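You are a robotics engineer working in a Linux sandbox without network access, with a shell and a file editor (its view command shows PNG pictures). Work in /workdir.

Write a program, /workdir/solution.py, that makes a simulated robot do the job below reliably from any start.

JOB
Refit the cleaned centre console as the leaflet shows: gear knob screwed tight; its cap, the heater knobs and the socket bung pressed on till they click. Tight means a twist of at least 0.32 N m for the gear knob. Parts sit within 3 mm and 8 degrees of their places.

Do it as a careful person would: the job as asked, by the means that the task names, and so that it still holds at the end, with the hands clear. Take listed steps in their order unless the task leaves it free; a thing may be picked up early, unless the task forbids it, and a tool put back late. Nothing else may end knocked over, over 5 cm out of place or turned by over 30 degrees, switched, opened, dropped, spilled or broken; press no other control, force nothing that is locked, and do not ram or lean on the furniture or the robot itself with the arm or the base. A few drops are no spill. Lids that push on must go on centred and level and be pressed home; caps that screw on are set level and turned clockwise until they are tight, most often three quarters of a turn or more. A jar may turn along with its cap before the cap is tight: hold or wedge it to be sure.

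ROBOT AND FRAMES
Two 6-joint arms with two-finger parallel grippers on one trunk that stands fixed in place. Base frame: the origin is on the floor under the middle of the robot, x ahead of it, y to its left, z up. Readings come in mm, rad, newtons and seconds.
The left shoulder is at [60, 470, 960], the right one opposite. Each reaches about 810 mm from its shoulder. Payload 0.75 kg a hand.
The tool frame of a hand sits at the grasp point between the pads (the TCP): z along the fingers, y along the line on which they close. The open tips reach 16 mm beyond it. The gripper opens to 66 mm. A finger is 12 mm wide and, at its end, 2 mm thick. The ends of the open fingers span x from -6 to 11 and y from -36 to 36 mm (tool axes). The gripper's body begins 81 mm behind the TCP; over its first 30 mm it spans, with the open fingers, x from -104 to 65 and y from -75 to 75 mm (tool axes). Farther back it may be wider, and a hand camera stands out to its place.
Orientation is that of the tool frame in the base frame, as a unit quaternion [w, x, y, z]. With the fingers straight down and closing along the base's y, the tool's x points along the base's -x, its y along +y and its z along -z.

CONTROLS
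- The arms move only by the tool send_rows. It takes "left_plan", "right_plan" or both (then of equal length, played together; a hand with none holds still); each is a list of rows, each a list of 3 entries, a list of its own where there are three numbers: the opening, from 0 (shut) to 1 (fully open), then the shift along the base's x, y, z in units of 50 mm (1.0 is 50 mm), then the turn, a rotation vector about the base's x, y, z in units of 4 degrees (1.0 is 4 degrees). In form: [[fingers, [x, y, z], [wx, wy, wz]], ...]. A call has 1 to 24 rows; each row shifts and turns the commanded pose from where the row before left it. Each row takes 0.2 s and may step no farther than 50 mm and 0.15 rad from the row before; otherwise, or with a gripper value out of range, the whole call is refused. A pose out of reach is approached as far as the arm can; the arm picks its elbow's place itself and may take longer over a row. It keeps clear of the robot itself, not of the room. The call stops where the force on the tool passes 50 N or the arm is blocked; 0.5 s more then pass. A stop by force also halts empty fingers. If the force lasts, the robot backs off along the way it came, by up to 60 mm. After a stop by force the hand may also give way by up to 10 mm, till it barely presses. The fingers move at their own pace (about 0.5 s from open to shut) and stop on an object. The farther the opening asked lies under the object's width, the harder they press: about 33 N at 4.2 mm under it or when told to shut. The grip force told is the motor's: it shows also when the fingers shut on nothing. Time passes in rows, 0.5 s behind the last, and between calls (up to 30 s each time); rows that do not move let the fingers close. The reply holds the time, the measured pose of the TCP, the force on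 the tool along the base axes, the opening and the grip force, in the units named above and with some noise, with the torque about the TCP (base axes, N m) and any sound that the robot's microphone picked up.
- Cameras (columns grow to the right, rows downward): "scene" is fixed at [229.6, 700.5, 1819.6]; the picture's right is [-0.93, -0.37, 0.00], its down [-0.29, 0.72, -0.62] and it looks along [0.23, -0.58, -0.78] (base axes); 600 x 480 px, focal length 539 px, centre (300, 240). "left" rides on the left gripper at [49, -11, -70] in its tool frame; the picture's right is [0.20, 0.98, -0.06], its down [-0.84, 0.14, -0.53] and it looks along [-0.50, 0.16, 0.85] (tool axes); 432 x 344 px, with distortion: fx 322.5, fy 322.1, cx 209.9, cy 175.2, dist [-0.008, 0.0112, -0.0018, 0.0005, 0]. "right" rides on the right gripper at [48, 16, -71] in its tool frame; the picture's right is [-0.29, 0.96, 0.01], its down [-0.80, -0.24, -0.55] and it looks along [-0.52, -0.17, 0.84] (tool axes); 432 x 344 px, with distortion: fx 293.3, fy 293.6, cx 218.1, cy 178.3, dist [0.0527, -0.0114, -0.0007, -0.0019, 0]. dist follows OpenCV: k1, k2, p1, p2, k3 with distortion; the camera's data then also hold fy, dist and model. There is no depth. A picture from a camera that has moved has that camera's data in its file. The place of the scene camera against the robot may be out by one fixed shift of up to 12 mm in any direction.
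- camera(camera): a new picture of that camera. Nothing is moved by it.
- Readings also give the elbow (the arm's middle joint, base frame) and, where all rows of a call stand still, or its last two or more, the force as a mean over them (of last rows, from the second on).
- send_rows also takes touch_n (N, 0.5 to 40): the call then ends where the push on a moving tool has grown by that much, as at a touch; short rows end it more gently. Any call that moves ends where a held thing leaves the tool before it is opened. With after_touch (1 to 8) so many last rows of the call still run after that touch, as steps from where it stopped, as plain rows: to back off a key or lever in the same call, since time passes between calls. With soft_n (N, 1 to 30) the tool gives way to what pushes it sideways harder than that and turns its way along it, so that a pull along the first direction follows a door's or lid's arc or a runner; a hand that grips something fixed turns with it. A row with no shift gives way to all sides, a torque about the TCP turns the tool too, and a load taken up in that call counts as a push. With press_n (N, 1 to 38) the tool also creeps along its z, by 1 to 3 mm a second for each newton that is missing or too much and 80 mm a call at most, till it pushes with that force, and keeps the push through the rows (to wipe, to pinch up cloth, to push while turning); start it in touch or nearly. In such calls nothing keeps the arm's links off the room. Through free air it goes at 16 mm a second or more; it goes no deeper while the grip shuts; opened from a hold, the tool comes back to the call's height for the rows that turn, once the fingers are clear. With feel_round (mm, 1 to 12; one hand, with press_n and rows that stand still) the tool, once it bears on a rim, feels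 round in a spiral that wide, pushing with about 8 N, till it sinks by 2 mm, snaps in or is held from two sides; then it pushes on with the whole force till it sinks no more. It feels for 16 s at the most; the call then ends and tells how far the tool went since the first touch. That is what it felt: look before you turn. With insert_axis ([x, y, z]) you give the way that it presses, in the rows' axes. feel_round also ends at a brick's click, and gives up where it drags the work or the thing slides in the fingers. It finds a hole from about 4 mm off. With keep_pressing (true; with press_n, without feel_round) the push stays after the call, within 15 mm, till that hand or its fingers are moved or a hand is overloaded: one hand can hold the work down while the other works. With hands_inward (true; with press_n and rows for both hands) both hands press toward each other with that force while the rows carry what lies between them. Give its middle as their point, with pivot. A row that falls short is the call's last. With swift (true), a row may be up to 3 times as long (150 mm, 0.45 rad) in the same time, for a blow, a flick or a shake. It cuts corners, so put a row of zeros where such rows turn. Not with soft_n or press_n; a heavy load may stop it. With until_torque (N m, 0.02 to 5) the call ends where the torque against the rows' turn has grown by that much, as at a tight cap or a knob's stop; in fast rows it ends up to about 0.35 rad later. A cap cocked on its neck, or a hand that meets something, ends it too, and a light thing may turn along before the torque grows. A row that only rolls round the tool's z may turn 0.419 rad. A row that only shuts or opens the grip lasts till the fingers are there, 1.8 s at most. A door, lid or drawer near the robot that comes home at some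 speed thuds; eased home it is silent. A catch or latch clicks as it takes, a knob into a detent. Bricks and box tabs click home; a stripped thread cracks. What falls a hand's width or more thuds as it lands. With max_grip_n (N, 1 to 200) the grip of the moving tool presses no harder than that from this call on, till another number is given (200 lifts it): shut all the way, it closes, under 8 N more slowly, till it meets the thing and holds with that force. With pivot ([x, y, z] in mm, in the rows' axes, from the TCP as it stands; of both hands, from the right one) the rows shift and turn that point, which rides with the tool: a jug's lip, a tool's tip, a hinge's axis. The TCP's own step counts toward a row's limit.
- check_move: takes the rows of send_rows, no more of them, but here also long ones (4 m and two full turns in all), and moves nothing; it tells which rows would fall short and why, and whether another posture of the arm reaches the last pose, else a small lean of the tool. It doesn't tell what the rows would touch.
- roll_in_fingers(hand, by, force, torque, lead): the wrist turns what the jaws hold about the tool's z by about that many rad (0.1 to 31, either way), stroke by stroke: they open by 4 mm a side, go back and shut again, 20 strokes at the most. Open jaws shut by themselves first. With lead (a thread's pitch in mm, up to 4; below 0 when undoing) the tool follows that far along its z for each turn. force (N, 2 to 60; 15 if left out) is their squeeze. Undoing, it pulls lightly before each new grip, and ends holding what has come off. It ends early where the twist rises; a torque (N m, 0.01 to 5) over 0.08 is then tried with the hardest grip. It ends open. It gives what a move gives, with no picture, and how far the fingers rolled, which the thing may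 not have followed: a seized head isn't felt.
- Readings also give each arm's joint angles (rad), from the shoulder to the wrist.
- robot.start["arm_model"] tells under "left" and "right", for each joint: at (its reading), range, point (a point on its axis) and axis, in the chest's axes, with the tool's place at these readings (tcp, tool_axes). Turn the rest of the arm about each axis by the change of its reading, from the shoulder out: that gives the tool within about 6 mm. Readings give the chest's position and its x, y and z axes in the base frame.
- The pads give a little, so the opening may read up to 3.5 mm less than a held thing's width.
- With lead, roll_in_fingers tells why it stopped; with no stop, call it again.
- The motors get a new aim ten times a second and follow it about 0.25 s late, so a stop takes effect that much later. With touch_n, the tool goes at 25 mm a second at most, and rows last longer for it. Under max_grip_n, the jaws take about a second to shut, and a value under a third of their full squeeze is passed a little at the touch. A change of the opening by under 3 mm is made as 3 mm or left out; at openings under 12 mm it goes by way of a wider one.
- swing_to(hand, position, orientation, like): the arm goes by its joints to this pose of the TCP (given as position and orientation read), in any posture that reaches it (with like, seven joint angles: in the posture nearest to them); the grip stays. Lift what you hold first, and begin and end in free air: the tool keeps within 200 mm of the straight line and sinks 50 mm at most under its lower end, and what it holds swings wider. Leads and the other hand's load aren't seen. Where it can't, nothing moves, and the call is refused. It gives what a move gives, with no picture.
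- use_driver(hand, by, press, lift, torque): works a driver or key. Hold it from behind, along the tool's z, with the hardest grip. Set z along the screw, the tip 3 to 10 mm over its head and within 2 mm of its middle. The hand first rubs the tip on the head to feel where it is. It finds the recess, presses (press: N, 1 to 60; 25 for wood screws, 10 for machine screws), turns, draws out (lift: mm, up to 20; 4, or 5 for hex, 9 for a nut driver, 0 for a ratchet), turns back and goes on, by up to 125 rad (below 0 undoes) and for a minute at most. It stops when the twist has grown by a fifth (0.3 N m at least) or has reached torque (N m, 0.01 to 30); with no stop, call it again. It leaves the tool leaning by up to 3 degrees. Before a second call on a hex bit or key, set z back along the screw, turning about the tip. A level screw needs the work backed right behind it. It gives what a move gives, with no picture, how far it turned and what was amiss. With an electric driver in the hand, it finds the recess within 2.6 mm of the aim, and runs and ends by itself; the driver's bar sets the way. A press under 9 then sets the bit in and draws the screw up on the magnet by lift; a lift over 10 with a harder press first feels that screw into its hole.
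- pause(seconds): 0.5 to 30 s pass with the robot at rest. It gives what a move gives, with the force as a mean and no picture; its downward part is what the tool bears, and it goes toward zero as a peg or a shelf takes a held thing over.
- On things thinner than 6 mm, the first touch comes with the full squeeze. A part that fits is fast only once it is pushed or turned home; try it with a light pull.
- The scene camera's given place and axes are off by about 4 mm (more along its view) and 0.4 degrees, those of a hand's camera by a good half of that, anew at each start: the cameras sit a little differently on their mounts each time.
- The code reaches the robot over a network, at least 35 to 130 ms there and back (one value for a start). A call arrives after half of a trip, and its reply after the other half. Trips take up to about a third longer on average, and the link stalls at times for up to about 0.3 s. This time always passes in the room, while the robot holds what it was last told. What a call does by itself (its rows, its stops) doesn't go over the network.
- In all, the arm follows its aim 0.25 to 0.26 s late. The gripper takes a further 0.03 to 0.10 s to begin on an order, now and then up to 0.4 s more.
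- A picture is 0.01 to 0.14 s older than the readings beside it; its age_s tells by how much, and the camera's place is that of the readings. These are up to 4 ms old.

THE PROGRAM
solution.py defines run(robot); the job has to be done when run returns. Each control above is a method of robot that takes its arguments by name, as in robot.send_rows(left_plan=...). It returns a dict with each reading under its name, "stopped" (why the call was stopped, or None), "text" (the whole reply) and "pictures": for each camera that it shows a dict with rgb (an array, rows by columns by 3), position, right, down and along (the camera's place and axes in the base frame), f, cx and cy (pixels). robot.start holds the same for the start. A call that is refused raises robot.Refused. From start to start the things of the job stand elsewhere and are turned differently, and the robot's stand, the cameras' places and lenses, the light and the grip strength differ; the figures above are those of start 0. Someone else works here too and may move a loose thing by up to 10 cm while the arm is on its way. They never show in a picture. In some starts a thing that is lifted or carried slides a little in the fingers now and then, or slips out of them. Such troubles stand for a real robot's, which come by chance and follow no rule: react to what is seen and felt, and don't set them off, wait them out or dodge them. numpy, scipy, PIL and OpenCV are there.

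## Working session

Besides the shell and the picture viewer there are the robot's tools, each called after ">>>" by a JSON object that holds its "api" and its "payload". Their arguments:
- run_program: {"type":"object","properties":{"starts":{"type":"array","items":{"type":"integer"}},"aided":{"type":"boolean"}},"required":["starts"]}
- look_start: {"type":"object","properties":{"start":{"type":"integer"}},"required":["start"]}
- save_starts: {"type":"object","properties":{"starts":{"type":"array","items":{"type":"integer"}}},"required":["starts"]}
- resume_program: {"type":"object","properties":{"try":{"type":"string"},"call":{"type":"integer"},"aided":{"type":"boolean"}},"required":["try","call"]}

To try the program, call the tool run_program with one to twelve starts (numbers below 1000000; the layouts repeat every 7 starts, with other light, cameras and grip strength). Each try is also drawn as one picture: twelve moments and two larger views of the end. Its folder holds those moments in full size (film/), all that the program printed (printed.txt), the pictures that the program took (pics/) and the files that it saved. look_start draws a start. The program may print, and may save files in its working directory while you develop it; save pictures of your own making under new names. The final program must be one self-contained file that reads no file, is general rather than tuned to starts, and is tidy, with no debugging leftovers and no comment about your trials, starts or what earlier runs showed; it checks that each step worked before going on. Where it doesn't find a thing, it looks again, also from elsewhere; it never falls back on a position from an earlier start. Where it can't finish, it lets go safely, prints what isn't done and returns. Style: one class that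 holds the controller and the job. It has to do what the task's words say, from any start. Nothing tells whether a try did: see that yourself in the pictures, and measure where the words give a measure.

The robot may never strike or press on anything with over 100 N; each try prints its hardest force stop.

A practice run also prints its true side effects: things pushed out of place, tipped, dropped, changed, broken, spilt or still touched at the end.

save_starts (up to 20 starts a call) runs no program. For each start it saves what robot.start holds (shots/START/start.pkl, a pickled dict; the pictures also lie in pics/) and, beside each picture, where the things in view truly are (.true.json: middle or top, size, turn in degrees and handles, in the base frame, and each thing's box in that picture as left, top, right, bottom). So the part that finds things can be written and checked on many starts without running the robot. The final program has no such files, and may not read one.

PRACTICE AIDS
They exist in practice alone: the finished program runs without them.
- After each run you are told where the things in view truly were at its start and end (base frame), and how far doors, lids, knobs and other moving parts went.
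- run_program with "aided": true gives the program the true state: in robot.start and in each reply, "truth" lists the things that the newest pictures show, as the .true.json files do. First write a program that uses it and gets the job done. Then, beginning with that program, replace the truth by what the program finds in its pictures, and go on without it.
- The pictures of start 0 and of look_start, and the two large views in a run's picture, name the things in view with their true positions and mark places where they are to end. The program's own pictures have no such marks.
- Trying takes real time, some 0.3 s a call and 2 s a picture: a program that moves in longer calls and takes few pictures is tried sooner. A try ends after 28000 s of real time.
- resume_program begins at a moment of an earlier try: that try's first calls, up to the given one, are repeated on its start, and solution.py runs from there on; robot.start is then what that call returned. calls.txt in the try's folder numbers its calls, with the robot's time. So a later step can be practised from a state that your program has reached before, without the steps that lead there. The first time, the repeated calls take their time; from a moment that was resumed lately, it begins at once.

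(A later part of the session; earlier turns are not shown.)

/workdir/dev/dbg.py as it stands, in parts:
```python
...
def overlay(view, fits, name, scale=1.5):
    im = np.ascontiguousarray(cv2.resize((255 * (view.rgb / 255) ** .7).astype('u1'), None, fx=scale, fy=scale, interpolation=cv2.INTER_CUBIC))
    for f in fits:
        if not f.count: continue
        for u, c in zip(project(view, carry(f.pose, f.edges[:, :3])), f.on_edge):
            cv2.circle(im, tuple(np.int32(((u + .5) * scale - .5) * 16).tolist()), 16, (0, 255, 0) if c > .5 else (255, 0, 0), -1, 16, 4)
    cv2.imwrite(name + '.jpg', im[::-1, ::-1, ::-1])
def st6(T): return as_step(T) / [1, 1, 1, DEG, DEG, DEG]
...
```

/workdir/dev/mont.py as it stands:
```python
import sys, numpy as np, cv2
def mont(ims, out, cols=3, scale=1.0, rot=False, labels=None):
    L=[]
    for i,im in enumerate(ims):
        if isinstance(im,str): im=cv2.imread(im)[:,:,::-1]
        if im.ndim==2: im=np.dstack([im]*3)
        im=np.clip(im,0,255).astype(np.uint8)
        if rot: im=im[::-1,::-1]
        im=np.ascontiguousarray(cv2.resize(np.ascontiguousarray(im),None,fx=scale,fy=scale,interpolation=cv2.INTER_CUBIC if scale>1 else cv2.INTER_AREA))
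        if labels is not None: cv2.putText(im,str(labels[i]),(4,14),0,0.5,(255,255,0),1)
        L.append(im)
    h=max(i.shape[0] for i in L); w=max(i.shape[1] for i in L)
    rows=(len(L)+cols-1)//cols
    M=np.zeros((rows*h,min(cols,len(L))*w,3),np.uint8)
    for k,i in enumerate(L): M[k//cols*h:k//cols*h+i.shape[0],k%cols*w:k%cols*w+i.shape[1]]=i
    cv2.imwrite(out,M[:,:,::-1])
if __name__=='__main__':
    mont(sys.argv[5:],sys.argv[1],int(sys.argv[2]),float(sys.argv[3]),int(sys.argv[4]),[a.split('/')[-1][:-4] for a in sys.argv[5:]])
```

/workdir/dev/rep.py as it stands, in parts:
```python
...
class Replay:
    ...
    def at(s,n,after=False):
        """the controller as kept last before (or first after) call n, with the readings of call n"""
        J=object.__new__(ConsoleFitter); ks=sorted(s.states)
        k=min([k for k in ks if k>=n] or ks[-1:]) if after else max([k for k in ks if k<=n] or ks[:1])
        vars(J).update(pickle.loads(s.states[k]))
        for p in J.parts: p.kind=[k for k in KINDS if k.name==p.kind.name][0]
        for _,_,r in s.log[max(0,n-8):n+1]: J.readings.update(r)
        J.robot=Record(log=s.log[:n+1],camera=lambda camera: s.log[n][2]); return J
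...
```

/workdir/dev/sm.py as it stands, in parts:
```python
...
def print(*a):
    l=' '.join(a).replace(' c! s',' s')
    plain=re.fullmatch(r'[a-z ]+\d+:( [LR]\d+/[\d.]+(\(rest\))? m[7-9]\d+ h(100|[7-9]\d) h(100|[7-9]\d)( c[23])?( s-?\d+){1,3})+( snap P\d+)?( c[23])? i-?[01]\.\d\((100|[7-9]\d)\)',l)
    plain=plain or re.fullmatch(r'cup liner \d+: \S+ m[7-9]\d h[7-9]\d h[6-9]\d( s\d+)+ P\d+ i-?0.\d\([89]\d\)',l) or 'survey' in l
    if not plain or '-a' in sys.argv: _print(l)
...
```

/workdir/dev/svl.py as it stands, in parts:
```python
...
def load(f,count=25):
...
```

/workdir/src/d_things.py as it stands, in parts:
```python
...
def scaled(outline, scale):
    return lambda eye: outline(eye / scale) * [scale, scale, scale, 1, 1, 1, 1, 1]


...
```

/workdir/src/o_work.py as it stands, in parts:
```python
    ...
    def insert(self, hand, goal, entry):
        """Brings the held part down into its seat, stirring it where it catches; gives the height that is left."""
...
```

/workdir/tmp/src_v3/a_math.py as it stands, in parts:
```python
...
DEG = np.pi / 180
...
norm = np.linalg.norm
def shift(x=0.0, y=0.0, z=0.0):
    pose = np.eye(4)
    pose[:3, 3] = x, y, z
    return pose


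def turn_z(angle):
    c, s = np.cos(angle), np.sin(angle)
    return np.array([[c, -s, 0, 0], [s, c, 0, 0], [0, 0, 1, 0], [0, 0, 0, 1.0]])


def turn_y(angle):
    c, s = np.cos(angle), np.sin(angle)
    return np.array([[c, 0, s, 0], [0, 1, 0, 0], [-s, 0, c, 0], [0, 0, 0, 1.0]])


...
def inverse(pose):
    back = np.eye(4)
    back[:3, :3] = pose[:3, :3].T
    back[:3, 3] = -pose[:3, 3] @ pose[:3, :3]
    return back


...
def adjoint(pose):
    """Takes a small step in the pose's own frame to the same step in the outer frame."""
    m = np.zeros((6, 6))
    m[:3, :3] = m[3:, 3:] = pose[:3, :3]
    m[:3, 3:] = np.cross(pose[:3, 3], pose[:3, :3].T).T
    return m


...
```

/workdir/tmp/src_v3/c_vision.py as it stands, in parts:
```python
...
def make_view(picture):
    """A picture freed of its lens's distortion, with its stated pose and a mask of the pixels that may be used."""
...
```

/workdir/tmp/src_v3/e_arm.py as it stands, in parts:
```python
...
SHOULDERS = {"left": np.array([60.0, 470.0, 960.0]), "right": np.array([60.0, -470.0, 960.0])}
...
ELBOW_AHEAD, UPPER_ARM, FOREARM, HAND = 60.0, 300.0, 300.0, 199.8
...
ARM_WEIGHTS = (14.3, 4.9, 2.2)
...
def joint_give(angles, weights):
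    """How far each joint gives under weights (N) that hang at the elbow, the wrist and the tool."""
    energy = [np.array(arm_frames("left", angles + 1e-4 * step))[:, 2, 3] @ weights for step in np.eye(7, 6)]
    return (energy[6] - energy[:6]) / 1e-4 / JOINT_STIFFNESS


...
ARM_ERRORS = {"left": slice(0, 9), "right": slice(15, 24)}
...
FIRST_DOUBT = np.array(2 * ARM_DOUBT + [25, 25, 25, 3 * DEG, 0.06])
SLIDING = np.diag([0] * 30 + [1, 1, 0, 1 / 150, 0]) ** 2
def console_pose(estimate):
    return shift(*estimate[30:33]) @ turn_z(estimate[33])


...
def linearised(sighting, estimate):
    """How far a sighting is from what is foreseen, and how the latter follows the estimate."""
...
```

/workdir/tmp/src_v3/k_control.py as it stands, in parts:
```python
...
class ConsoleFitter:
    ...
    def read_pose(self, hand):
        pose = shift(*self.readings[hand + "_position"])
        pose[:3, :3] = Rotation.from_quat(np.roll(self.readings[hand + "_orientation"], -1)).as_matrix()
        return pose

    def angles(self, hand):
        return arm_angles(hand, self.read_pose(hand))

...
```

```bash
cd /workdir; cat tmp/opt.py | head -40; cat > tmp/cal.py <<'E'
import sys; sys.path.insert(0,'dev')
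from rep import *
import os
out={}
for f in sorted(os.listdir('runs')):
    if f[:3] not in('027','028'): continue
    R=Replay(f); J=R.at(10**6)
    # match sightings with calls
    A={'left':[], 'right':[]}; rd=dict(R.log[0][2]); hist={'left':[], 'right':[]}; K=object.__new__(ConsoleFitter); K.readings=rd
    head={'left':np.zeros(6),'right':np.zeros(6)}; last={h:K.angles(h) for h in A}; con=None
    for n,(k,kw,r) in enumerate(R.log):
        rd.update(r)
        for t in r.get('truth',[]):
            if t['name']=='centre console': con=t
        for h in A:
            q=K.angles(h); mv=np.abs(q-last[h])>0.004; head[h]=np.where(mv,np.sign(q-last[h]),head[h]); last[h]=np.where(mv,q,last[h])
        if k=='camera' and kw['camera'] in A: h=kw['camera']; A[h].append((n,K.angles(h),head[h].copy(),con))
    S=[]
    for s in J.sightings:
        d=dict(vars(s))
        if s.angles is not None:
            n,q,hd,con=min(A[s.hand],key=lambda a:norm(a[1]-s.angles)); d.update(n=n,head=hd,con=con)
        S.append(d)
    out[f]=dict(S=S,first=J.first_estimate,est=J.estimate); print(f,len(S),[ (s['n'],s['hand']) for s in S if s['slide']>1 and s['n']<30],(J.estimate[:6]/DEG).round(1),J.estimate[6:9].round(1),(J.estimate[15:21]/DEG).round(1),J.estimate[21:24].round(1),flush=True)
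pickle.dump(out,open('tmp/cal.pkl','wb'))
E
time python tmp/cal.py
```

```text
import sys; sys.path.insert(0,'dev')
from svl import *
np.set_printoptions(precision=2)
M=make_solid
def coin(p):
    hx,hy,r,top,c,w,cb,cz=p; i=max(r-w,1.3)
    return [M(hx-r,hy-r,(0,0,.3),(r-cb,0,.3),(r,cz,.3),(r,top-c,.3),(r-c,top,.45),(i,top,.3),(i,4.2,.3),(i-.4,3.4,.3),(i-1.2,3,.3),(0,3,.3))]
def liner(p):
    r,b0,b1,c,top,ri,fl,cb,rb=p
    return [M(0,0,(0,0,DARK),(r-cb,0,DARK),(r,cb,DARK),(rb,b0,LIGHT),(rb,b1,DARK),(rb-c,top,DARK),(ri,top,DARK),(ri,fl+1.5,DARK),(ri-.5,fl+.5,DARK),(ri-1.5,fl,DARK),(0,fl,DARK))]
def collar(p):
    r,top,c,cb,ri=p
    return [M(0,0,(ri,0,MID),(r-cb,0,MID),(r,cb,MID),(r,top-c,LIGHT),(r-c,top,LIGHT),(ri,top,DARK),(ri,0,DARK))]
def cap(p):
    rs,z,r,c,top,cb,cs=p
    return [M(0,0,(0,0,MID),(rs-cs,0,MID),(rs,cs,MID),(rs,z,MID),(r-cb,z,MID),(r,z+cb,MID),(r,top-c,LIGHT),(r-c*.8,top,LIGHT),(0,top,LIGHT))]
def knob(p):
    r0,z1,r2,z2,r3,z3,r4,z4,r5,z5,r6,top,ri,fl,cb=p
    return [M(0,0,(0,0,DARK),(r0-cb,0,DARK),(r0,cb,DARK),(r0,z1,DARK),(r2,z2,DARK),(r3,z3,DARK),(r4,z4,DARK),(r5,z5,DARK),(r6,top,DARK),(ri,top,DARK),(ri,fl,DARK),(0,fl,DARK))]
def heater(p):
    r,cb,b0,b1,rt,top,rb=p
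    return [M(0,0,(0,0,DARK),(r-cb,0,DARK),(r,cb,DARK),(rb,b0,LIGHT),(rb,b1,DARK),(rt,top,DARK),(0,top,DARK))]
def bung(p):
    rs,cs,z,r,c,top,a,b=p
    return [M(0,0,(0,0,MID),(rs-cs,0,MID),(rs,cs,MID),(rs,z,DARK),(r,z,DARK),(r,top-c,DARK),(r-c,top,DARK),(a,top,MID),(b,top,DARK),(0,top,DARK))]
def gaiter(p):
    r,h,r0,r1,z1,r2,z2,r3,z3,top,ri=p
    return [M(39,35,(0,0,MID),(r,0,MID),(r,h,LIGHT),(0,h,LIGHT)),M(0,0,(0,h,DARK),(r0,h,DARK),(r1,z1,DARK),(r2,z2,DARK),(r3,z3,DARK),(r3,top,DARK),(ri,top,DARK),(ri,10,DARK),(0,10,DARK))]
ALL={'coin':(coin,[17,50,4.9,29.2,.7,2.6,2.4,2.4]),'liner':(liner,[29,43.8,46.7,.4,48,26,3.5,.8,29]),'collar':(collar,[15,9.9,.6,.6,5.5]),'cap':(cap,[10.8,5.8,15.5,1.6,15,.5,.5]),
 'gear knob':(knob,[12.6,10,19.3,17.2,21.8,24.9,22,34.1,20.7,40.1,16.1,46,11.3,39.3,.4]),'heater':(heater,[16.8,.6,14.8,18.1,15.5,20,17]),'bung':(bung,[9.5,.6,15.4,12,2,30,7.6,4.9]),
 'gaiter':(gaiter,[2.9,8.5,34.8,30,18.9,20.5,32.6,12.8,40.9,54,5.8])}
for nm in sys.argv[1:]:
    make,p=ALL[nm]; p=np.array(p,float); C=[]
    for c in cases(nm):
        f=best_fit(c.view,c.outline,[c.exp],c.cov,30 if c.tag=='m' else 6)
        if f.support>.55 and f.strain<5 and 'tilt 0' in c.line+'tilt 0'*(c.tag=='h' or 'tilt' not in c.line): c.start=f.pose; c.view.slopes={}; C.append(c)
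    C=C[::1+len(C)//24]
    def score(p):
        so=make(p); tot=[]
        for c in C:
027_start16 51 [] [ 0.2 -0.1  0.1 -1.6  1.  -0.2] [ 0.4  1.1 -0.5] [ 0.5  0.4 -0.3 -1.5  1.5  0. ] [-0.8 -1.5  0.4]
027_start17 55 [] [ 1.2 -0.1 -0.1 -3.9  1.9 -3.9] [3.7 3.8 0.6] [ 0.3  0.1 -0.2  0.6 -1.4 -1.5] [-3.3 -3.8 -0.5]
027_start18 54 [] [ 0.8  0.1 -0.5 -1.8 -0.  -0. ] [-1.   3.4 -0.2] [-1.1  0.2 -0.8  4.5 -0.5  0.8] [ 1.1 -2.9  0.2]
027_start19 52 [] [-0.6  0.  -0.2  0.7  0.2 -1.8] [ 0.1 -1.2 -0.9] [ 0.9  0.5 -0.3 -4.1  1.2  1.5] [-0.7  1.9  0.7]
027_start20 51 [] [-0.9  0.1  0.2  0.8 -2.7  1.1] [-4.3  2.8  1.4] [-1.2 -0.1  0.   3.   2.4 -3. ] [ 4.6 -3.6 -1.2]
027_start21 51 [] [ 0.  -0.1  0.4 -0.3 -0.5  2.4] [-0.4  2.1  0.4] [-0.1 -0.   0.2  1.  -0.   7.4] [ 0.8 -1.8 -0.4]
027_start22 52 [] [-0.2  0.1  0.2  4.   1.4  0.4] [-0.2 -1.2  0.6] [ 0.1 -0.  -0.1  2.3 -2.8  3.4] [-0.3  1.3 -0.4]
028_start23 52 [] [ 0.2 -0.3  0.1 -1.6  1.2 -0.3] [ 0.7  0.8 -0.8] [ 0.3  0.1 -0.  -1.4  1.5 -0.2] [-1.3 -0.9  0.8]
028_start24 51 [] [ 1.3 -0.2 -0.2 -4.   2.  -3.6] [4.3 1.6 0.4] [-0.1  0.2 -0.6  0.6 -1.1 -1.6] [-4.7 -1.9 -0.3]
028_start25 51 [] [ 1.  -0.1 -0.4 -1.8 -0.1  0.3] [-1.2  1.5 -0. ] [-1.3 -0.  -0.7  4.5 -0.5  0.6] [ 0.9 -1.4 -0.1]
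028_start26 52 [] [-0.5  0.1 -0.2  0.6  0.1 -1.6] [ 0.6 -2.3 -1.1] [ 0.8  0.6 -0.3 -4.1  1.2  1.6] [-1.1  2.1  0.9]
028_start27 50 [] [-0.5 -0.2  0.3  0.8 -2.5  1.5] [-5.3  1.1 -0.1] [-1.3 -0.1  0.3  3.2  2.2 -3.1] [ 4.4 -1.7  0.4]
028_start28 52 [] [ 0.2 -0.1  0.4 -0.3 -0.5  2.7] [-0.1  1.2  0.7] [-0.2 -0.  -0.   1.1  0.   7.3] [ 0.5 -1.3 -0.7]
028_start29 46 [(10, 'left')] [-0.2 -0.1  0.2  4.   1.5  0.2] [ 0.  -2.8  0.1] [-0.2 -0.1  0.1  2.4 -2.8  3.3] [-0.8  2.   0.1]
028_start30 51 [] [ 0.3 -0.1 -0.1 -1.7  1.2 -0. ] [ 1.6  0.3 -0.2] [ 0.3  0.2 -0.4 -1.4  1.7 -0.2] [-0.6 -0.3  0.1]
028_start31 59 [] [ 1.2 -0.3  0.1 -3.9  1.8 -3.9] [3.7 4.1 0. ] [ 0.3  0.2 -0.3  0.6 -1.4 -1.4] [-3.6 -3.7  0.1]
028_start32 36 [] [ 0.9  0.1  0.  -1.7 -0.6  0.2] [-0.7  2.1  0.8] [-1.2  0.2 -0.8  4.5 -0.6  0.8] [ 1.  -2.3 -0.9]
028_start33 52 [] [-0.6  0.1 -0.3  0.7  0.1 -1.8] [ 0.7 -1.1 -0.8] [ 0.9  0.5 -0.4 -4.2  1.4  1.7] [-0.1  2.   0.6]
028_start34 55 [(9, 'left')] [-0.8 -0.5  0.2  0.9 -2.3  0.4] [-5.2  2.1  1.1] [-1.3  0.  -0.2  3.   2.6 -3. ] [ 4.9 -1.6 -0.9]
real	0m7.522s
user	0m5.445s
sys	0m2.054s
```

```bash
cd /workdir; cat > tmp/cal2.py <<'E'
import sys; sys.path.insert(0,'dev')
from rep import *
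np.set_printoptions(precision=2)
D=pickle.load(open('tmp/cal.pkl','rb'))
def frames(hand,q):
    T=shift(*SHOULDERS[hand]); out=[]
    for M in (turn_z(q[0]),turn_y(q[1])@shift(ELBOW_AHEAD,0,UPPER_ARM),turn_y(q[2])@shift(z=FOREARM),turn_z(q[3]),turn_y(q[4])):
        T=T@M; out.append(T)
    return out
for f,d in D.items():
    for s in d['S']:
        r=Record(**s); s['miss'],s['J']=linearised(r,d['est'])
        if s['angles'] is not None:
            e=d['est'][ARM_ERRORS[s['hand']]]; C=console_pose(d['est'])
            s['Jq']=s['J'][:,ARM_ERRORS[s['hand']]][:,:6]
            s['JL']=[-adjoint(inverse(C)@shift(*e[6:])@T) for T in frames(s['hand'],s['angles']+e[:6])]
            s['give']=joint_give(s['angles'],ARM_WEIGHTS)
pickle.dump(D,open('tmp/cal2.pkl','wb'))
E
python tmp/cal2.py; cat > tmp/cal3.py <<'E'
import sys; sys.path.insert(0,'dev')
from rep import *
np.set_printoptions(precision=2)
D=pickle.load(open('tmp/cal2.pkl','rb'))
def run(extra,nf=1.0,show=None,prior=FIRST_DOUBT):
    tot=0; X=[]
    for f,d in D.items():
        s0=next(s for s in d['S'] if s['angles'] is not None); m=extra(s0).shape[1]
        x=np.r_[d['first']-d['est'],np.zeros(2*m)]; P=np.diag(np.r_[prior**2,np.ones(2*m)]); SL=np.zeros_like(P); SL[:35,:35]=SLIDING
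        for s in d['S']:
            H=np.zeros((6,35+2*m)); H[:,:35]=s['J']
            if s['angles'] is not None: o=35+m*(s['hand']=='right'); H[:,o:o+m]=extra(s)
            v=s['miss']-H@x; best=None
            for sl,pen in ((0.03,0),(0.7,1.5),(5,3)) if s['angles'] is not None and s['n']>40 else ((0,0),):
                Q=P+SL*sl**2; Sg=H@Q@H.T+s['noise']*(nf if s['angles'] is not None else 1); chi=v@np.linalg.solve(Sg,v); c=0.5*(chi+np.linalg.slogdet(Sg)[1])+pen
                if best is None or c<best[0]: best=(c,Q,Sg,chi,sl)
            c,Q,Sg,chi,sl=best; K=np.linalg.solve(Sg,H@Q).T; x=x+K@v; P=Q-K@H@Q; P=(P+P.T)/2; tot+=c
            if show==f and s['angles'] is not None: print(s['n'],s['hand'],sl,'chi %.0f'%chi,v/[1,1,1,DEG,DEG,DEG],s['angles'])
        X+=[x[35:35+m],x[35+m:]]
    return tot,np.array(X)
if __name__=='__main__':
    none=lambda s:np.zeros((6,1))
    base=run(none)[0]
    for nf in (0.25,0.5,2): print('noise',nf,run(none,nf)[0]-base)
    def t(name,fn): r,X=run(fn); print(name,'%.0f'%(r-base),X.mean(0),X.std(0),flush=True)
    for j in range(6):
        t(f'gain{j}',lambda s:s['Jq'][:,[j]]*(s['angles'][j]-[0,.7,1.1,0,1.2,0][j])*0.01)
        t(f'head{j}',lambda s:s['Jq'][:,[j]]*s['head'][j]*0.2*DEG)
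    for j in (1,2,3,4): t(f'give{j}',lambda s:s['Jq'][:,[j]]*s['give'][j]*0.7)
    t('sign3',lambda s:s['Jq'][:,[3]]*np.sign(s['give'][3])*0.3*DEG)
    for L in range(5): t(f'link{L}',lambda s:s['JL'][L]*[1,1,1,.3*DEG,.3*DEG,.3*DEG])
    run(none,show='028_start34')
E
python tmp/cal3.py | head -50
```

```text
noise 0.25 -278.9839640189912
noise 0.5 -463.8587707266852
noise 2 893.2124948480323
gain0 34 [0.05] [0.37]
head0 103 [0.02] [0.04]
gain1 71 [-0.06] [0.13]
head1 106 [0.] [0.05]
gain2 63 [0.] [0.12]
head2 76 [0.06] [0.08]
gain3 35 [-0.15] [0.35]
head3 67 [-0.03] [0.1]
gain4 43 [-0.04] [0.19]
head4 64 [-0.01] [0.14]
gain5 68 [-0.01] [0.08]
head5 51 [0.] [0.13]
give1 70 [-0.03] [0.11]
give2 -6 [0.11] [0.69]
give3 -0 [0.2] [0.4]
give4 -1 [0.15] [0.57]
sign3 64 [0.07] [0.08]
link0 8 [-0.05  0.3   0.   -0.03  0.01 -0.06] [0.51 0.53 0.06 0.54 0.28 0.36]
link1 83 [ 0.01  0.26 -0.37  0.07 -0.12 -0.16] [0.34 0.51 0.39 0.17 0.31 0.28]
link2 47 [-0.11  0.27  0.15  0.06 -0.   -0.01] [0.29 0.51 0.5  0.3  0.31 0.1 ]
link3 32 [-0.12  0.33  0.15  0.11  0.   -0.01] [0.37 0.68 0.46 0.37 0.17 0.1 ]
link4 28 [ 0.23  0.33 -0.23  0.1   0.    0.01] [0.46 0.7  0.61 0.39 0.17 0.07]
5 left 0 chi 2 [  3.36  10.07 -26.39  -1.56   1.98   1.21] [-0.8   0.51  1.19 -0.    1.43 -0.08]
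7 left 0 chi 5 [ 0.1   0.84 -5.1  -0.16  0.24  0.04] [-0.73  0.92  0.85 -0.01  1.41 -0.91]
9 left 0 chi 58 [ 5.36 -0.89  0.21  0.14 -0.25  0.06] [-0.71  0.85  1.02 -0.01  1.31  0.87]
11 left 0 chi 11 [-0.65  1.47  0.63  0.15  0.45  0.36] [-0.8   0.46  1.65  0.03  0.64 -0.08]
14 right 0 chi 7 [10.64  6.1  11.04  3.1  -2.15 -2.94] [0.62 0.83 0.63 0.   1.69 0.06]
16 right 0 chi 20 [ 0.71  0.59 -3.19 -0.19 -0.07  0.32] [ 0.55  1.03  0.59 -0.05  1.46 -0.82]
18 right 0 chi 5 [-1.18 -0.28 -0.65  0.2   0.02  0.07] [ 0.62  1.    0.68 -0.13  1.35  1.  ]
20 right 0 chi 8 [-0.26 -2.99  0.37 -0.09  0.01  0.11] [ 0.7   0.4   1.71 -0.09  0.56  0.15]
96 left 5 chi 4 [3.51 1.61 0.7  0.23 0.02 0.14] [-0.62  0.98  0.85 -0.19  1.14  0.63]
131 left 5 chi 3 [ 3.04  5.18  0.01  0.07  0.15 -0.88] [-0.59  0.85  1.02 -0.23  1.07  0.68]
133 left 0.7 chi 4 [-1.59  0.25  0.32 -0.04 -0.11 -0.34] [-0.72  0.98  0.72  0.05  1.34 -0.42]
149 left 0.7 chi 8 [-2.12 -0.7  -0.53 -0.21  0.09 -0.13] [-0.81  1.02  0.75  0.25  1.29 -1.25]
211 left 0.7 chi 3 [ 0.08 -1.49 -0.4  -0.15  0.09  0.03] [-0.85  0.93  0.87  0.27  1.28 -1.28]
225 left 0.03 chi 5 [ 0.08 -0.83 -0.48 -0.11  0.01  0.01] [-0.82  1.    0.78  0.12  1.35 -1.23]
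256 left 5 chi 2 [ 2.45  3.48 -0.2  -0.12 -0.15 -0.23] [-0.85  0.94  0.82  0.13  1.35 -1.26]
310 right 0.03 chi 5 [-0.86 -0.26 -1.18 -0.1  -0.09 -0.1 ] [ 0.74  1.02  0.78 -0.29  0.84  0.54]
326 right 0.7 chi 11 [-1.22  2.48 -0.27  0.03 -0.14  0.26] [ 0.77  0.87  1.06 -0.33  0.72  0.62]
382 right 0.03 chi 2 [-0.33 -0.56  0.39 -0.16 -0.04  0.05] [ 0.75  0.95  0.9  -0.22  0.93  0.51]
398 right 0.7 chi 10 [-0.43  1.94  0.28 -0.   -0.03  0.48] [ 0.77  0.81  1.11 -0.24  0.84  0.55]
450 right 0.03 chi 3 [ 0.12 -0.72 -0.36 -0.03 -0.01  0.09] [ 0.76  0.91  0.94 -0.14  1.05  0.46]
464 right 0.7 chi 3 [-0.22  0.97  0.09 -0.12  0.07  0.2 ] [ 0.77  0.8   1.09 -0.16  1.01  0.47]
480 left 0.03 chi 9 [ 1.37  1.39 -0.28 -0.16  0.   -0.05] [-0.67  0.76  1.23 -0.05  0.98  0.12]
513 left 5 chi 1 [ 4.69  0.   -0.   -0.08  0.03  0.63] [-0.66  0.67  1.35 -0.05  0.94  0.13]
533 left 0.03 chi 1 [-0.24 -0.05  0.47 -0.2   0.03 -0.02] [-0.68  0.68  1.27 -0.01  1.03 -0.01]
549 left 0.7 chi 3 [ 0.19  1.18  1.05 -0.09 -0.27 -0.07] [-0.62  0.95  0.88  0.02  1.22 -0.16]
```

```bash
cd /workdir; cat > tmp/t34.py <<'E'
import sys; sys.path.insert(0,'dev')
from rep import *
import os
np.set_printoptions(precision=2)
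for f in sorted(os.listdir('runs')):
    if f[:3] not in('027','028'): continue
    R=Replay(f); out=[]
    for n,(k,kw,r) in enumerate(R.log):
        if k=='camera' and kw['camera']!='scene':
            h=kw['camera']; p=r['pictures'][h]; K=object.__new__(ConsoleFitter); m=n-1
            while h+'_position' not in R.log[m][2]: m-=1
            K.readings=R.log[m][2]; K0=object.__new__(ConsoleFitter); K0.readings=R.log[0][2]
            mount=inverse(K0.read_pose(h))@make_view(R.log[0][2]['pictures'][h]).stated
            d=st6(inverse(K.read_pose(h)@mount)@make_view(p).stated)
            out.append((n,norm(d[:3]),norm(d[3:]),p.get('age_s')))
    o=np.array(out,float); print(f,np.median(o[:,1:],0),[(int(n),round(a,1),round(b,2)) for n,a,b,c in o if a>0.8 or b>0.25])
print(r.keys(), R.log[9][2].keys(), R.log[9][2]['text'])
E
python tmp/t34.py
```

```text
027_start16 [0.34 0.12 0.03] [(487, np.float64(0.8), np.float64(0.05))]
027_start17 [0.35 0.1  0.03] [(11, np.float64(0.8), np.float64(0.1)), (120, np.float64(0.9), np.float64(0.07)), (305, np.float64(1.9), np.float64(0.26)), (453, np.float64(1.4), np.float64(0.19)), (537, np.float64(0.4), np.float64(0.26)), (685, np.float64(0.8), np.float64(0.07)), (859, np.float64(0.8), np.float64(0.04)), (944, np.float64(1.6), np.float64(0.12)), (1171, np.float64(0.1), np.float64(0.3)), (1270, np.float64(1.1), np.float64(0.17))]
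027_start18 [0.42 0.14 0.03] [(43, np.float64(1.1), np.float64(0.2)), (45, np.float64(0.2), np.float64(0.26)), (253, np.float64(0.8), np.float64(0.19)), (402, np.float64(0.7), np.float64(0.35)), (415, np.float64(1.8), np.float64(0.56)), (486, np.float64(0.8), np.float64(0.07)), (756, np.float64(1.8), np.float64(0.15)), (766, np.float64(1.3), np.float64(0.2)), (771, np.float64(0.8), np.float64(0.09)), (922, np.float64(0.2), np.float64(0.27)), (935, np.float64(0.6), np.float64(0.36)), (968, np.float64(0.3), np.float64(0.41)), (979, np.float64(0.3), np.float64(0.25)), (1004, np.float64(0.3), np.float64(0.28)), (1015, np.float64(0.8), np.float64(0.18)), (1070, np.float64(0.4), np.float64(0.26)), (1081, np.float64(0.7), np.float64(0.31)), (1136, np.float64(0.4), np.float64(0.36)), (1214, np.float64(0.2), np.float64(0.28)), (1225, np.float64(0.4), np.float64(0.25))]
027_start19 [0.45 0.12 0.03] [(231, np.float64(1.8), np.float64(0.08)), (401, np.float64(0.6), np.float64(0.31)), (513, np.float64(0.9), np.float64(0.11)), (671, np.float64(0.9), np.float64(0.08)), (786, np.float64(0.5), np.float64(0.28)), (829, np.float64(0.3), np.float64(0.26)), (927, np.float64(0.8), np.float64(0.26)), (1036, np.float64(1.0), np.float64(0.12))]
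027_start20 [0.48 0.11 0.03] [(47, np.float64(0.8), np.float64(0.12)), (118, np.float64(0.8), np.float64(0.15)), (384, np.float64(0.8), np.float64(0.19)), (544, np.float64(1.1), np.float64(0.1)), (1078, np.float64(0.3), np.float64(0.29))]
027_start21 [0.32 0.09 0.03] [(770, np.float64(1.1), np.float64(0.06))]
027_start22 [0.36 0.14 0.1 ] [(24, np.float64(1.3), np.float64(0.17)), (93, np.float64(1.7), np.float64(0.18)), (181, np.float64(0.4), np.float64(0.25)), (301, np.float64(1.0), np.float64(0.07)), (368, np.float64(0.8), np.float64(0.1)), (716, np.float64(0.1), np.float64(0.26)), (788, np.float64(0.5), np.float64(0.26)), (801, np.float64(0.2), np.float64(0.26)), (874, np.float64(0.3), np.float64(0.26)), (888, np.float64(0.4), np.float64(0.28)), (915, np.float64(0.5), np.float64(0.35)), (974, np.float64(0.4), np.float64(0.35))]
028_start23 [0.38 0.13 0.04] [(123, np.float64(0.9), np.float64(0.17)), (175, np.float64(1.4), np.float64(0.41)), (187, np.float64(0.9), np.float64(0.12)), (293, np.float64(0.9), np.float64(0.05)), (423, np.float64(1.1), np.float64(0.19)), (597, np.float64(1.9), np.float64(0.32)), (781, np.float64(0.1), np.float64(0.39)), (826, np.float64(0.6), np.float64(0.28)), (839, np.float64(0.3), np.float64(0.31)), (949, np.float64(0.1), np.float64(0.26)), (969, np.float64(0.1), np.float64(0.26)), (1011, np.float64(0.3), np.float64(0.28)), (1021, np.float64(0.7), np.float64(0.39)), (1031, np.float64(0.5), np.float64(0.45)), (1041, np.float64(0.3), np.float64(0.32))]
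028_start24 [0.36 0.13 0.09] [(66, np.float64(0.8), np.float64(0.21)), (87, np.float64(0.7), np.float64(0.33)), (140, np.float64(1.4), np.float64(0.11)), (170, np.float64(0.3), np.float64(0.26)), (233, np.float64(0.6), np.float64(0.31)), (279, np.float64(2.4), np.float64(0.4)), (453, np.float64(0.8), np.float64(0.21)), (762, np.float64(0.5), np.float64(0.3)), (845, np.float64(0.9), np.float64(0.12)), (939, np.float64(1.0), np.float64(0.1)), (1229, np.float64(0.9), np.float64(0.07)), (1260, np.float64(0.8), np.float64(0.08))]
028_start25 [0.38 0.12 0.03] [(516, np.float64(1.0), np.float64(0.35)), (1003, np.float64(0.1), np.float64(0.32))]
028_start26 [0.4  0.14 0.03] [(197, np.float64(1.1), np.float64(0.1)), (237, np.float64(0.8), np.float64(0.15)), (281, np.float64(1.6), np.float64(0.08)), (409, np.float64(0.9), np.float64(0.18)), (520, np.float64(0.8), np.float64(0.17)), (667, np.float64(0.9), np.float64(0.06)), (801, np.float64(1.4), np.float64(0.37)), (811, np.float64(1.9), np.float64(0.24)), (817, np.float64(1.9), np.float64(0.53)), (842, np.float64(2.3), np.float64(0.33)), (855, np.float64(2.5), np.float64(0.15)), (860, np.float64(2.6), np.float64(0.21)), (874, np.float64(2.7), np.float64(0.43)), (880, np.float64(2.5), np.float64(0.21)), (891, np.float64(2.4), np.float64(0.14)), (896, np.float64(2.0), np.float64(0.43)), (906, np.float64(3.0), np.float64(0.43)), (926, np.float64(3.2), np.float64(0.58)), (933, np.float64(0.7), np.float64(0.34)), (940, np.float64(2.1), np.float64(0.5)), (952, np.float64(0.5), np.float64(0.25)), (961, np.float64(5.3), np.float64(0.95)), (974, np.float64(2.4), np.float64(0.6)), (979, np.float64(1.0), np.float64(0.42)), (990, np.float64(1.0), np.float64(0.28)), (1094, np.float64(1.3), np.float64(0.11)), (1111, np.float64(0.2), np.float64(0.26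)), (1158, np.float64(0.9), np.float64(0.12)), (1188, np.float64(0.3), np.float64(0.26)), (1194, np.float64(0.6), np.float64(0.3)), (1215, np.float64(0.3), np.float64(0.3)), (1221, np.float64(1.0), np.float64(0.34)), (1237, np.float64(1.1), np.float64(0.16)), (1273, np.float64(0.9), np.float64(0.48)), (1294, np.float64(1.4), np.float64(0.19)), (1337, np.float64(0.4), np.float64(0.27)), (1344, np.float64(0.9), np.float64(0.19)), (1350, np.float64(0.6), np.float64(0.29)), (1360, np.float64(0.9), np.float64(0.2)), (1382, np.float64(0.9), np.float64(0.15))]
028_start27 [0.34 0.19 0.03] [(9, np.float64(0.2), np.float64(0.26)), (16, np.float64(0.2), np.float64(0.32)), (26, np.float64(0.2), np.float64(0.25)), (35, np.float64(0.5), np.float64(0.33)), (55, np.float64(0.9), np.float64(0.22)), (66, np.float64(0.1), np.float64(0.27)), (68, np.float64(0.3), np.float64(0.3)), (76, np.float64(0.6), np.float64(0.28)), (84, np.float64(0.3), np.float64(0.28)), (86, np.float64(0.2), np.float64(0.26)), (90, np.float64(0.4), np.float64(0.25)), (99, np.float64(0.2), np.float64(0.29)), (183, np.float64(0.4), np.float64(0.27)), (196, np.float64(0.5), np.float64(0.26)), (255, np.float64(0.2), np.float64(0.31)), (264, np.float64(0.4), np.float64(0.33)), (290, np.float64(0.4), np.float64(0.33)), (302, np.float64(0.3), np.float64(0.33)), (331, np.float64(0.5), np.float64(0.32)), (366, np.float64(0.2), np.float64(0.29)), (376, np.float64(0.5), np.float64(0.31)), (585, np.float64(0.4), np.float64(0.42)), (595, np.float64(0.7), np.float64(0.39)), (600, np.float64(0.4), np.float64(0.29)), (624, np.float64(0.2), np.float64(0.27)), (679, np.float64(0.3), np.float64(0.26)), (750, np.float64(0.5), np.float64(0.36)), (753, np.float64(0.4), np.float64(0.38)), (784, np.float64(0.9), np.float64(0.35)), (789, np.float64(0.3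), np.float64(0.28)), (791, np.float64(0.4), np.float64(0.26)), (793, np.float64(0.7), np.float64(0.29)), (797, np.float64(0.6), np.float64(0.27)), (821, np.float64(0.3), np.float64(0.29)), (827, np.float64(0.3), np.float64(0.26)), (842, np.float64(0.4), np.float64(0.27)), (869, np.float64(0.5), np.float64(0.26)), (894, np.float64(0.4), np.float64(0.26)), (902, np.float64(0.3), np.float64(0.33)), (904, np.float64(0.2), np.float64(0.4)), (910, np.float64(0.4), np.float64(0.26)), (914, np.float64(0.1), np.float64(0.27)), (918, np.float64(0.1), np.float64(0.27)), (925, np.float64(0.4), np.float64(0.26)), (927, np.float64(0.3), np.float64(0.28)), (931, np.float64(0.4), np.float64(0.27)), (935, np.float64(0.4), np.float64(0.31)), (937, np.float64(0.3), np.float64(0.25)), (944, np.float64(0.3), np.float64(0.28)), (946, np.float64(0.2), np.float64(0.37)), (948, np.float64(0.3), np.float64(0.27)), (952, np.float64(0.2), np.float64(0.27)), (981, np.float64(0.2), np.float64(0.28))]
028_start28 [0.31 0.11 0.03] [(126, np.float64(0.8), np.float64(0.11)), (414, np.float64(0.5), np.float64(0.27)), (652, np.float64(1.0), np.float64(0.18)), (797, np.float64(1.1), np.float64(0.22)), (870, np.float64(0.3), np.float64(0.26)), (957, np.float64(0.5), np.float64(0.38)), (1022, np.float64(1.1), np.float64(0.3)), (1083, np.float64(0.5), np.float64(0.27))]
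028_start29 [0.34 0.11 0.03] [(163, np.float64(1.0), np.float64(0.08))]
028_start30 [0.44 0.14 0.12] [(16, np.float64(0.6), np.float64(0.25)), (78, np.float64(0.5), np.float64(0.26)), (116, np.float64(1.0), np.float64(0.06)), (261, np.float64(0.4), np.float64(0.26)), (410, np.float64(1.8), np.float64(0.24)), (606, np.float64(1.4), np.float64(0.21)), (771, np.float64(0.7), np.float64(0.28)), (781, np.float64(1.0), np.float64(0.22)), (823, np.float64(0.7), np.float64(0.36)), (853, np.float64(0.6), np.float64(0.27)), (888, np.float64(0.6), np.float64(0.27)), (909, np.float64(0.9), np.float64(0.26)), (921, np.float64(0.2), np.float64(0.25)), (934, np.float64(0.3), np.float64(0.26)), (944, np.float64(0.6), np.float64(0.32)), (954, np.float64(0.4), np.float64(0.4)), (964, np.float64(0.6), np.float64(0.35)), (974, np.float64(0.3), np.float64(0.27)), (986, np.float64(0.8), np.float64(0.47)), (1032, np.float64(0.8), np.float64(0.31))]
028_start31 [0.35 0.14 0.04] [(6, np.float64(0.8), np.float64(0.19)), (89, np.float64(0.3), np.float64(0.3)), (94, np.float64(0.4), np.float64(0.27)), (106, np.float64(1.4), np.float64(0.25)), (177, np.float64(0.7), np.float64(0.25)), (254, np.float64(0.5), np.float64(0.25)), (265, np.float64(0.3), np.float64(0.25)), (397, np.float64(0.6), np.float64(0.28)), (669, np.float64(0.9), np.float64(0.21)), (695, np.float64(0.9), np.float64(0.2)), (1078, np.float64(0.8), np.float64(0.09)), (1218, np.float64(0.6), np.float64(0.29)), (1258, np.float64(0.2), np.float64(0.29)), (1286, np.float64(0.3), np.float64(0.32))]
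028_start32 [0.39 0.11 0.04] [(83, np.float64(0.7), np.float64(0.26)), (173, np.float64(0.4), np.float64(0.32)), (233, np.float64(0.7), np.float64(0.26))]
028_start33 [0.37 0.12 0.03] [(396, np.float64(0.9), np.float64(0.15)), (788, np.float64(0.8), np.float64(0.23))]
028_start34 [0.32 0.1  0.04] [(96, np.float64(0.8), np.float64(0.21)), (213, np.float64(0.9), np.float64(0.14)), (307, np.float64(0.6), np.float64(0.28)), (549, np.float64(0.8), np.float64(0.12)), (708, np.float64(1.2), np.float64(0.11)), (928, np.float64(1.2), np.float64(0.24)), (1050, np.float64(1.3), np.float64(0.16)), (1137, np.float64(0.8), np.float64(0.28))]
dict_keys(['stopped', 'text', 'clock', 'left_position', 'left_orientation', 'left_force', 'left_ft_torque', 'left_finger_gap', 'left_grip_force', 'left_joint angles', 'left_elbow', 'right_position', 'right_orientation', 'right_force', 'right_ft_torque', 'right_finger_gap', 'right_grip_force', 'right_joint angles', 'right_elbow', "right joints allow a turn about the tool's z of", 'chest position', 'chest axes', 'truth', 'pictures']) dict_keys(['stopped', 'text', 'taken', 'truth', 'pictures']) taken
```

```bash
cd /workdir; cat > tmp/t34.py <<'E'
import sys; sys.path.insert(0,'dev')
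from rep import *
np.set_printoptions(precision=4)
D=pickle.load(open('tmp/cal2.pkl','rb')); ims=[]
for f,n in (('028_start34',7),('028_start34',9),('028_start29',10),('028_start34',1033)):
    R=Replay(f); s=[s for s in D[f]['S'] if s.get('n')==n][0]; p=R.log[n][2]['pictures']['left']; v=make_view(p)
    print({k:x for k,x in p.items() if k!='rgb'}, s['scale'], D[f]['est'][34],np.sqrt(np.diag(s['noise']))/[1,1,1,DEG,DEG,DEG])
    E=scaled(console_outline,s['scale'])(inverse(s['pose'])[:3,3])
    overlay(v,[Record(count=1,pose=s['pose'],edges=E,on_edge=np.ones(len(E)))],'tmp/b'); ims.append(cv2.imread('tmp/b.jpg'))
cv2.imwrite('/workdir/tmp/a.jpg',np.vstack([np.hstack(ims[:2]),np.hstack(ims[2:])]))
E
python tmp/t34.py; grep -n "def make_view" -A22 src/c_vision.py
```

```text
{'position': array([426.5,  65.9, 909.7]), 'right': array([-0.3805,  0.9167,  0.1216]), 'down': array([0.8189, 0.2729, 0.5049]), 'along': array([ 0.4297,  0.2916, -0.8546]), 'f': 304.7, 'cx': 214.4, 'cy': 171.6, 'fy': 305.0, 'dist': array([ 0.0147, -0.0061,  0.0022,  0.0013,  0.    ]), 'model': 'radial', 'age_s': 0.029} 0.9019592997051408 0.9265341479043837 [0.3441 0.5654 1.148  0.309  0.4842 0.2053]
{'position': array([458.1, 172.3, 900.6]), 'right': array([0.9759, 0.2085, 0.0638]), 'down': array([ 0.1482, -0.8493,  0.5068]), 'along': array([ 0.1598, -0.4852, -0.8597]), 'f': 304.7, 'cx': 214.4, 'cy': 171.6, 'fy': 305.0, 'dist': array([ 0.0147, -0.0061,  0.0022,  0.0013,  0.    ]), 'model': 'radial', 'age_s': 0.022} 0.9248750641450179 0.9265341479043837 [0.3491 0.4722 0.4812 0.2409 0.1642 0.1406]
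{'position': array([446.7,  76.2, 902.1]), 'right': array([ 0.9887,  0.1092, -0.1026]), 'down': array([ 0.1493, -0.7767,  0.6119]), 'along': array([-0.0129, -0.6203, -0.7842]), 'f': 306.9, 'cx': 213.9, 'cy': 177.6, 'fy': 307.2, 'dist': array([ 0.0378,  0.0056,  0.0021, -0.0005,  0.    ]), 'model': 'radial', 'age_s': 0.033} 0.9837375328439456 0.9832102562553574 [0.3552 0.4888 0.4987 0.2519 0.1729 0.1396]
{'position': array([466.5,  46. , 895. ]), 'right': array([ 0.4106,  0.9104, -0.0507]), 'down': array([ 0.4337, -0.1461,  0.8891]), 'along': array([ 0.8021, -0.3871, -0.4548]), 'f': 304.7, 'cx': 214.4, 'cy': 171.6, 'fy': 305.0, 'dist': array([ 0.0147, -0.0061,  0.0022,  0.0013,  0.    ]), 'model': 'radial', 'age_s': 0.022} 0.9267729369246805 0.9265341479043837 [0.7794 0.5689 0.6903 0.2982 0.2773 0.2555]
3:def make_view(picture):
4-    """A picture freed of its lens's distortion, with its stated pose and a mask of the pixels that may be used."""
5-    left, _, right = np.linalg.svd(np.array([picture["right"], picture["down"], picture["along"]], float).T)
6-    pose = shift(*picture["position"])
7-    pose[:3, :3] = left @ right
8-    focal = np.array([picture["f"], picture.get("fy", picture["f"])], float)
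9-    centre = np.array([picture["cx"], picture["cy"]], float) - 0.5
10-    matrix = np.array([[focal[0], 0, centre[0]], [0, focal[1], centre[1]], [0, 0, 1]])
11-    rgb = np.asarray(picture["rgb"], np.float32)
12-    source = cv2.initUndistortRectifyMap(matrix, np.array(picture.get("dist", np.zeros(5)), float), None, matrix,
13-                                         rgb.shape[1::-1], cv2.CV_32FC1)
14-    free = cv2.remap(np.ones(rgb.shape[:2], np.uint8), *source, cv2.INTER_NEAREST)
15-    rgb = np.clip(cv2.remap(rgb, *source, cv2.INTER_CUBIC, borderMode=cv2.BORDER_REPLICATE), 0, 255)
16-    return Record(rgb=rgb.astype(np.uint8), soft=cv2.GaussianBlur(rgb, (0, 0), 0.7), stated=pose, pose=pose, focal=focal,
17-                  centre=centre, free=cv2.erode(free, np.ones((5, 5)), borderValue=0), slopes={}, range=np.inf)
18-
19-
20-def project(view, points):
21-    """Pixels of points given in the camera's frame; those behind it land far outside."""
22-    return np.clip(points[..., :2] / np.maximum(points[..., 2:], 1e-3) * view.focal + view.centre, -2e4, 2e4)
23-
24-
25-def rays(view, pixels):
```

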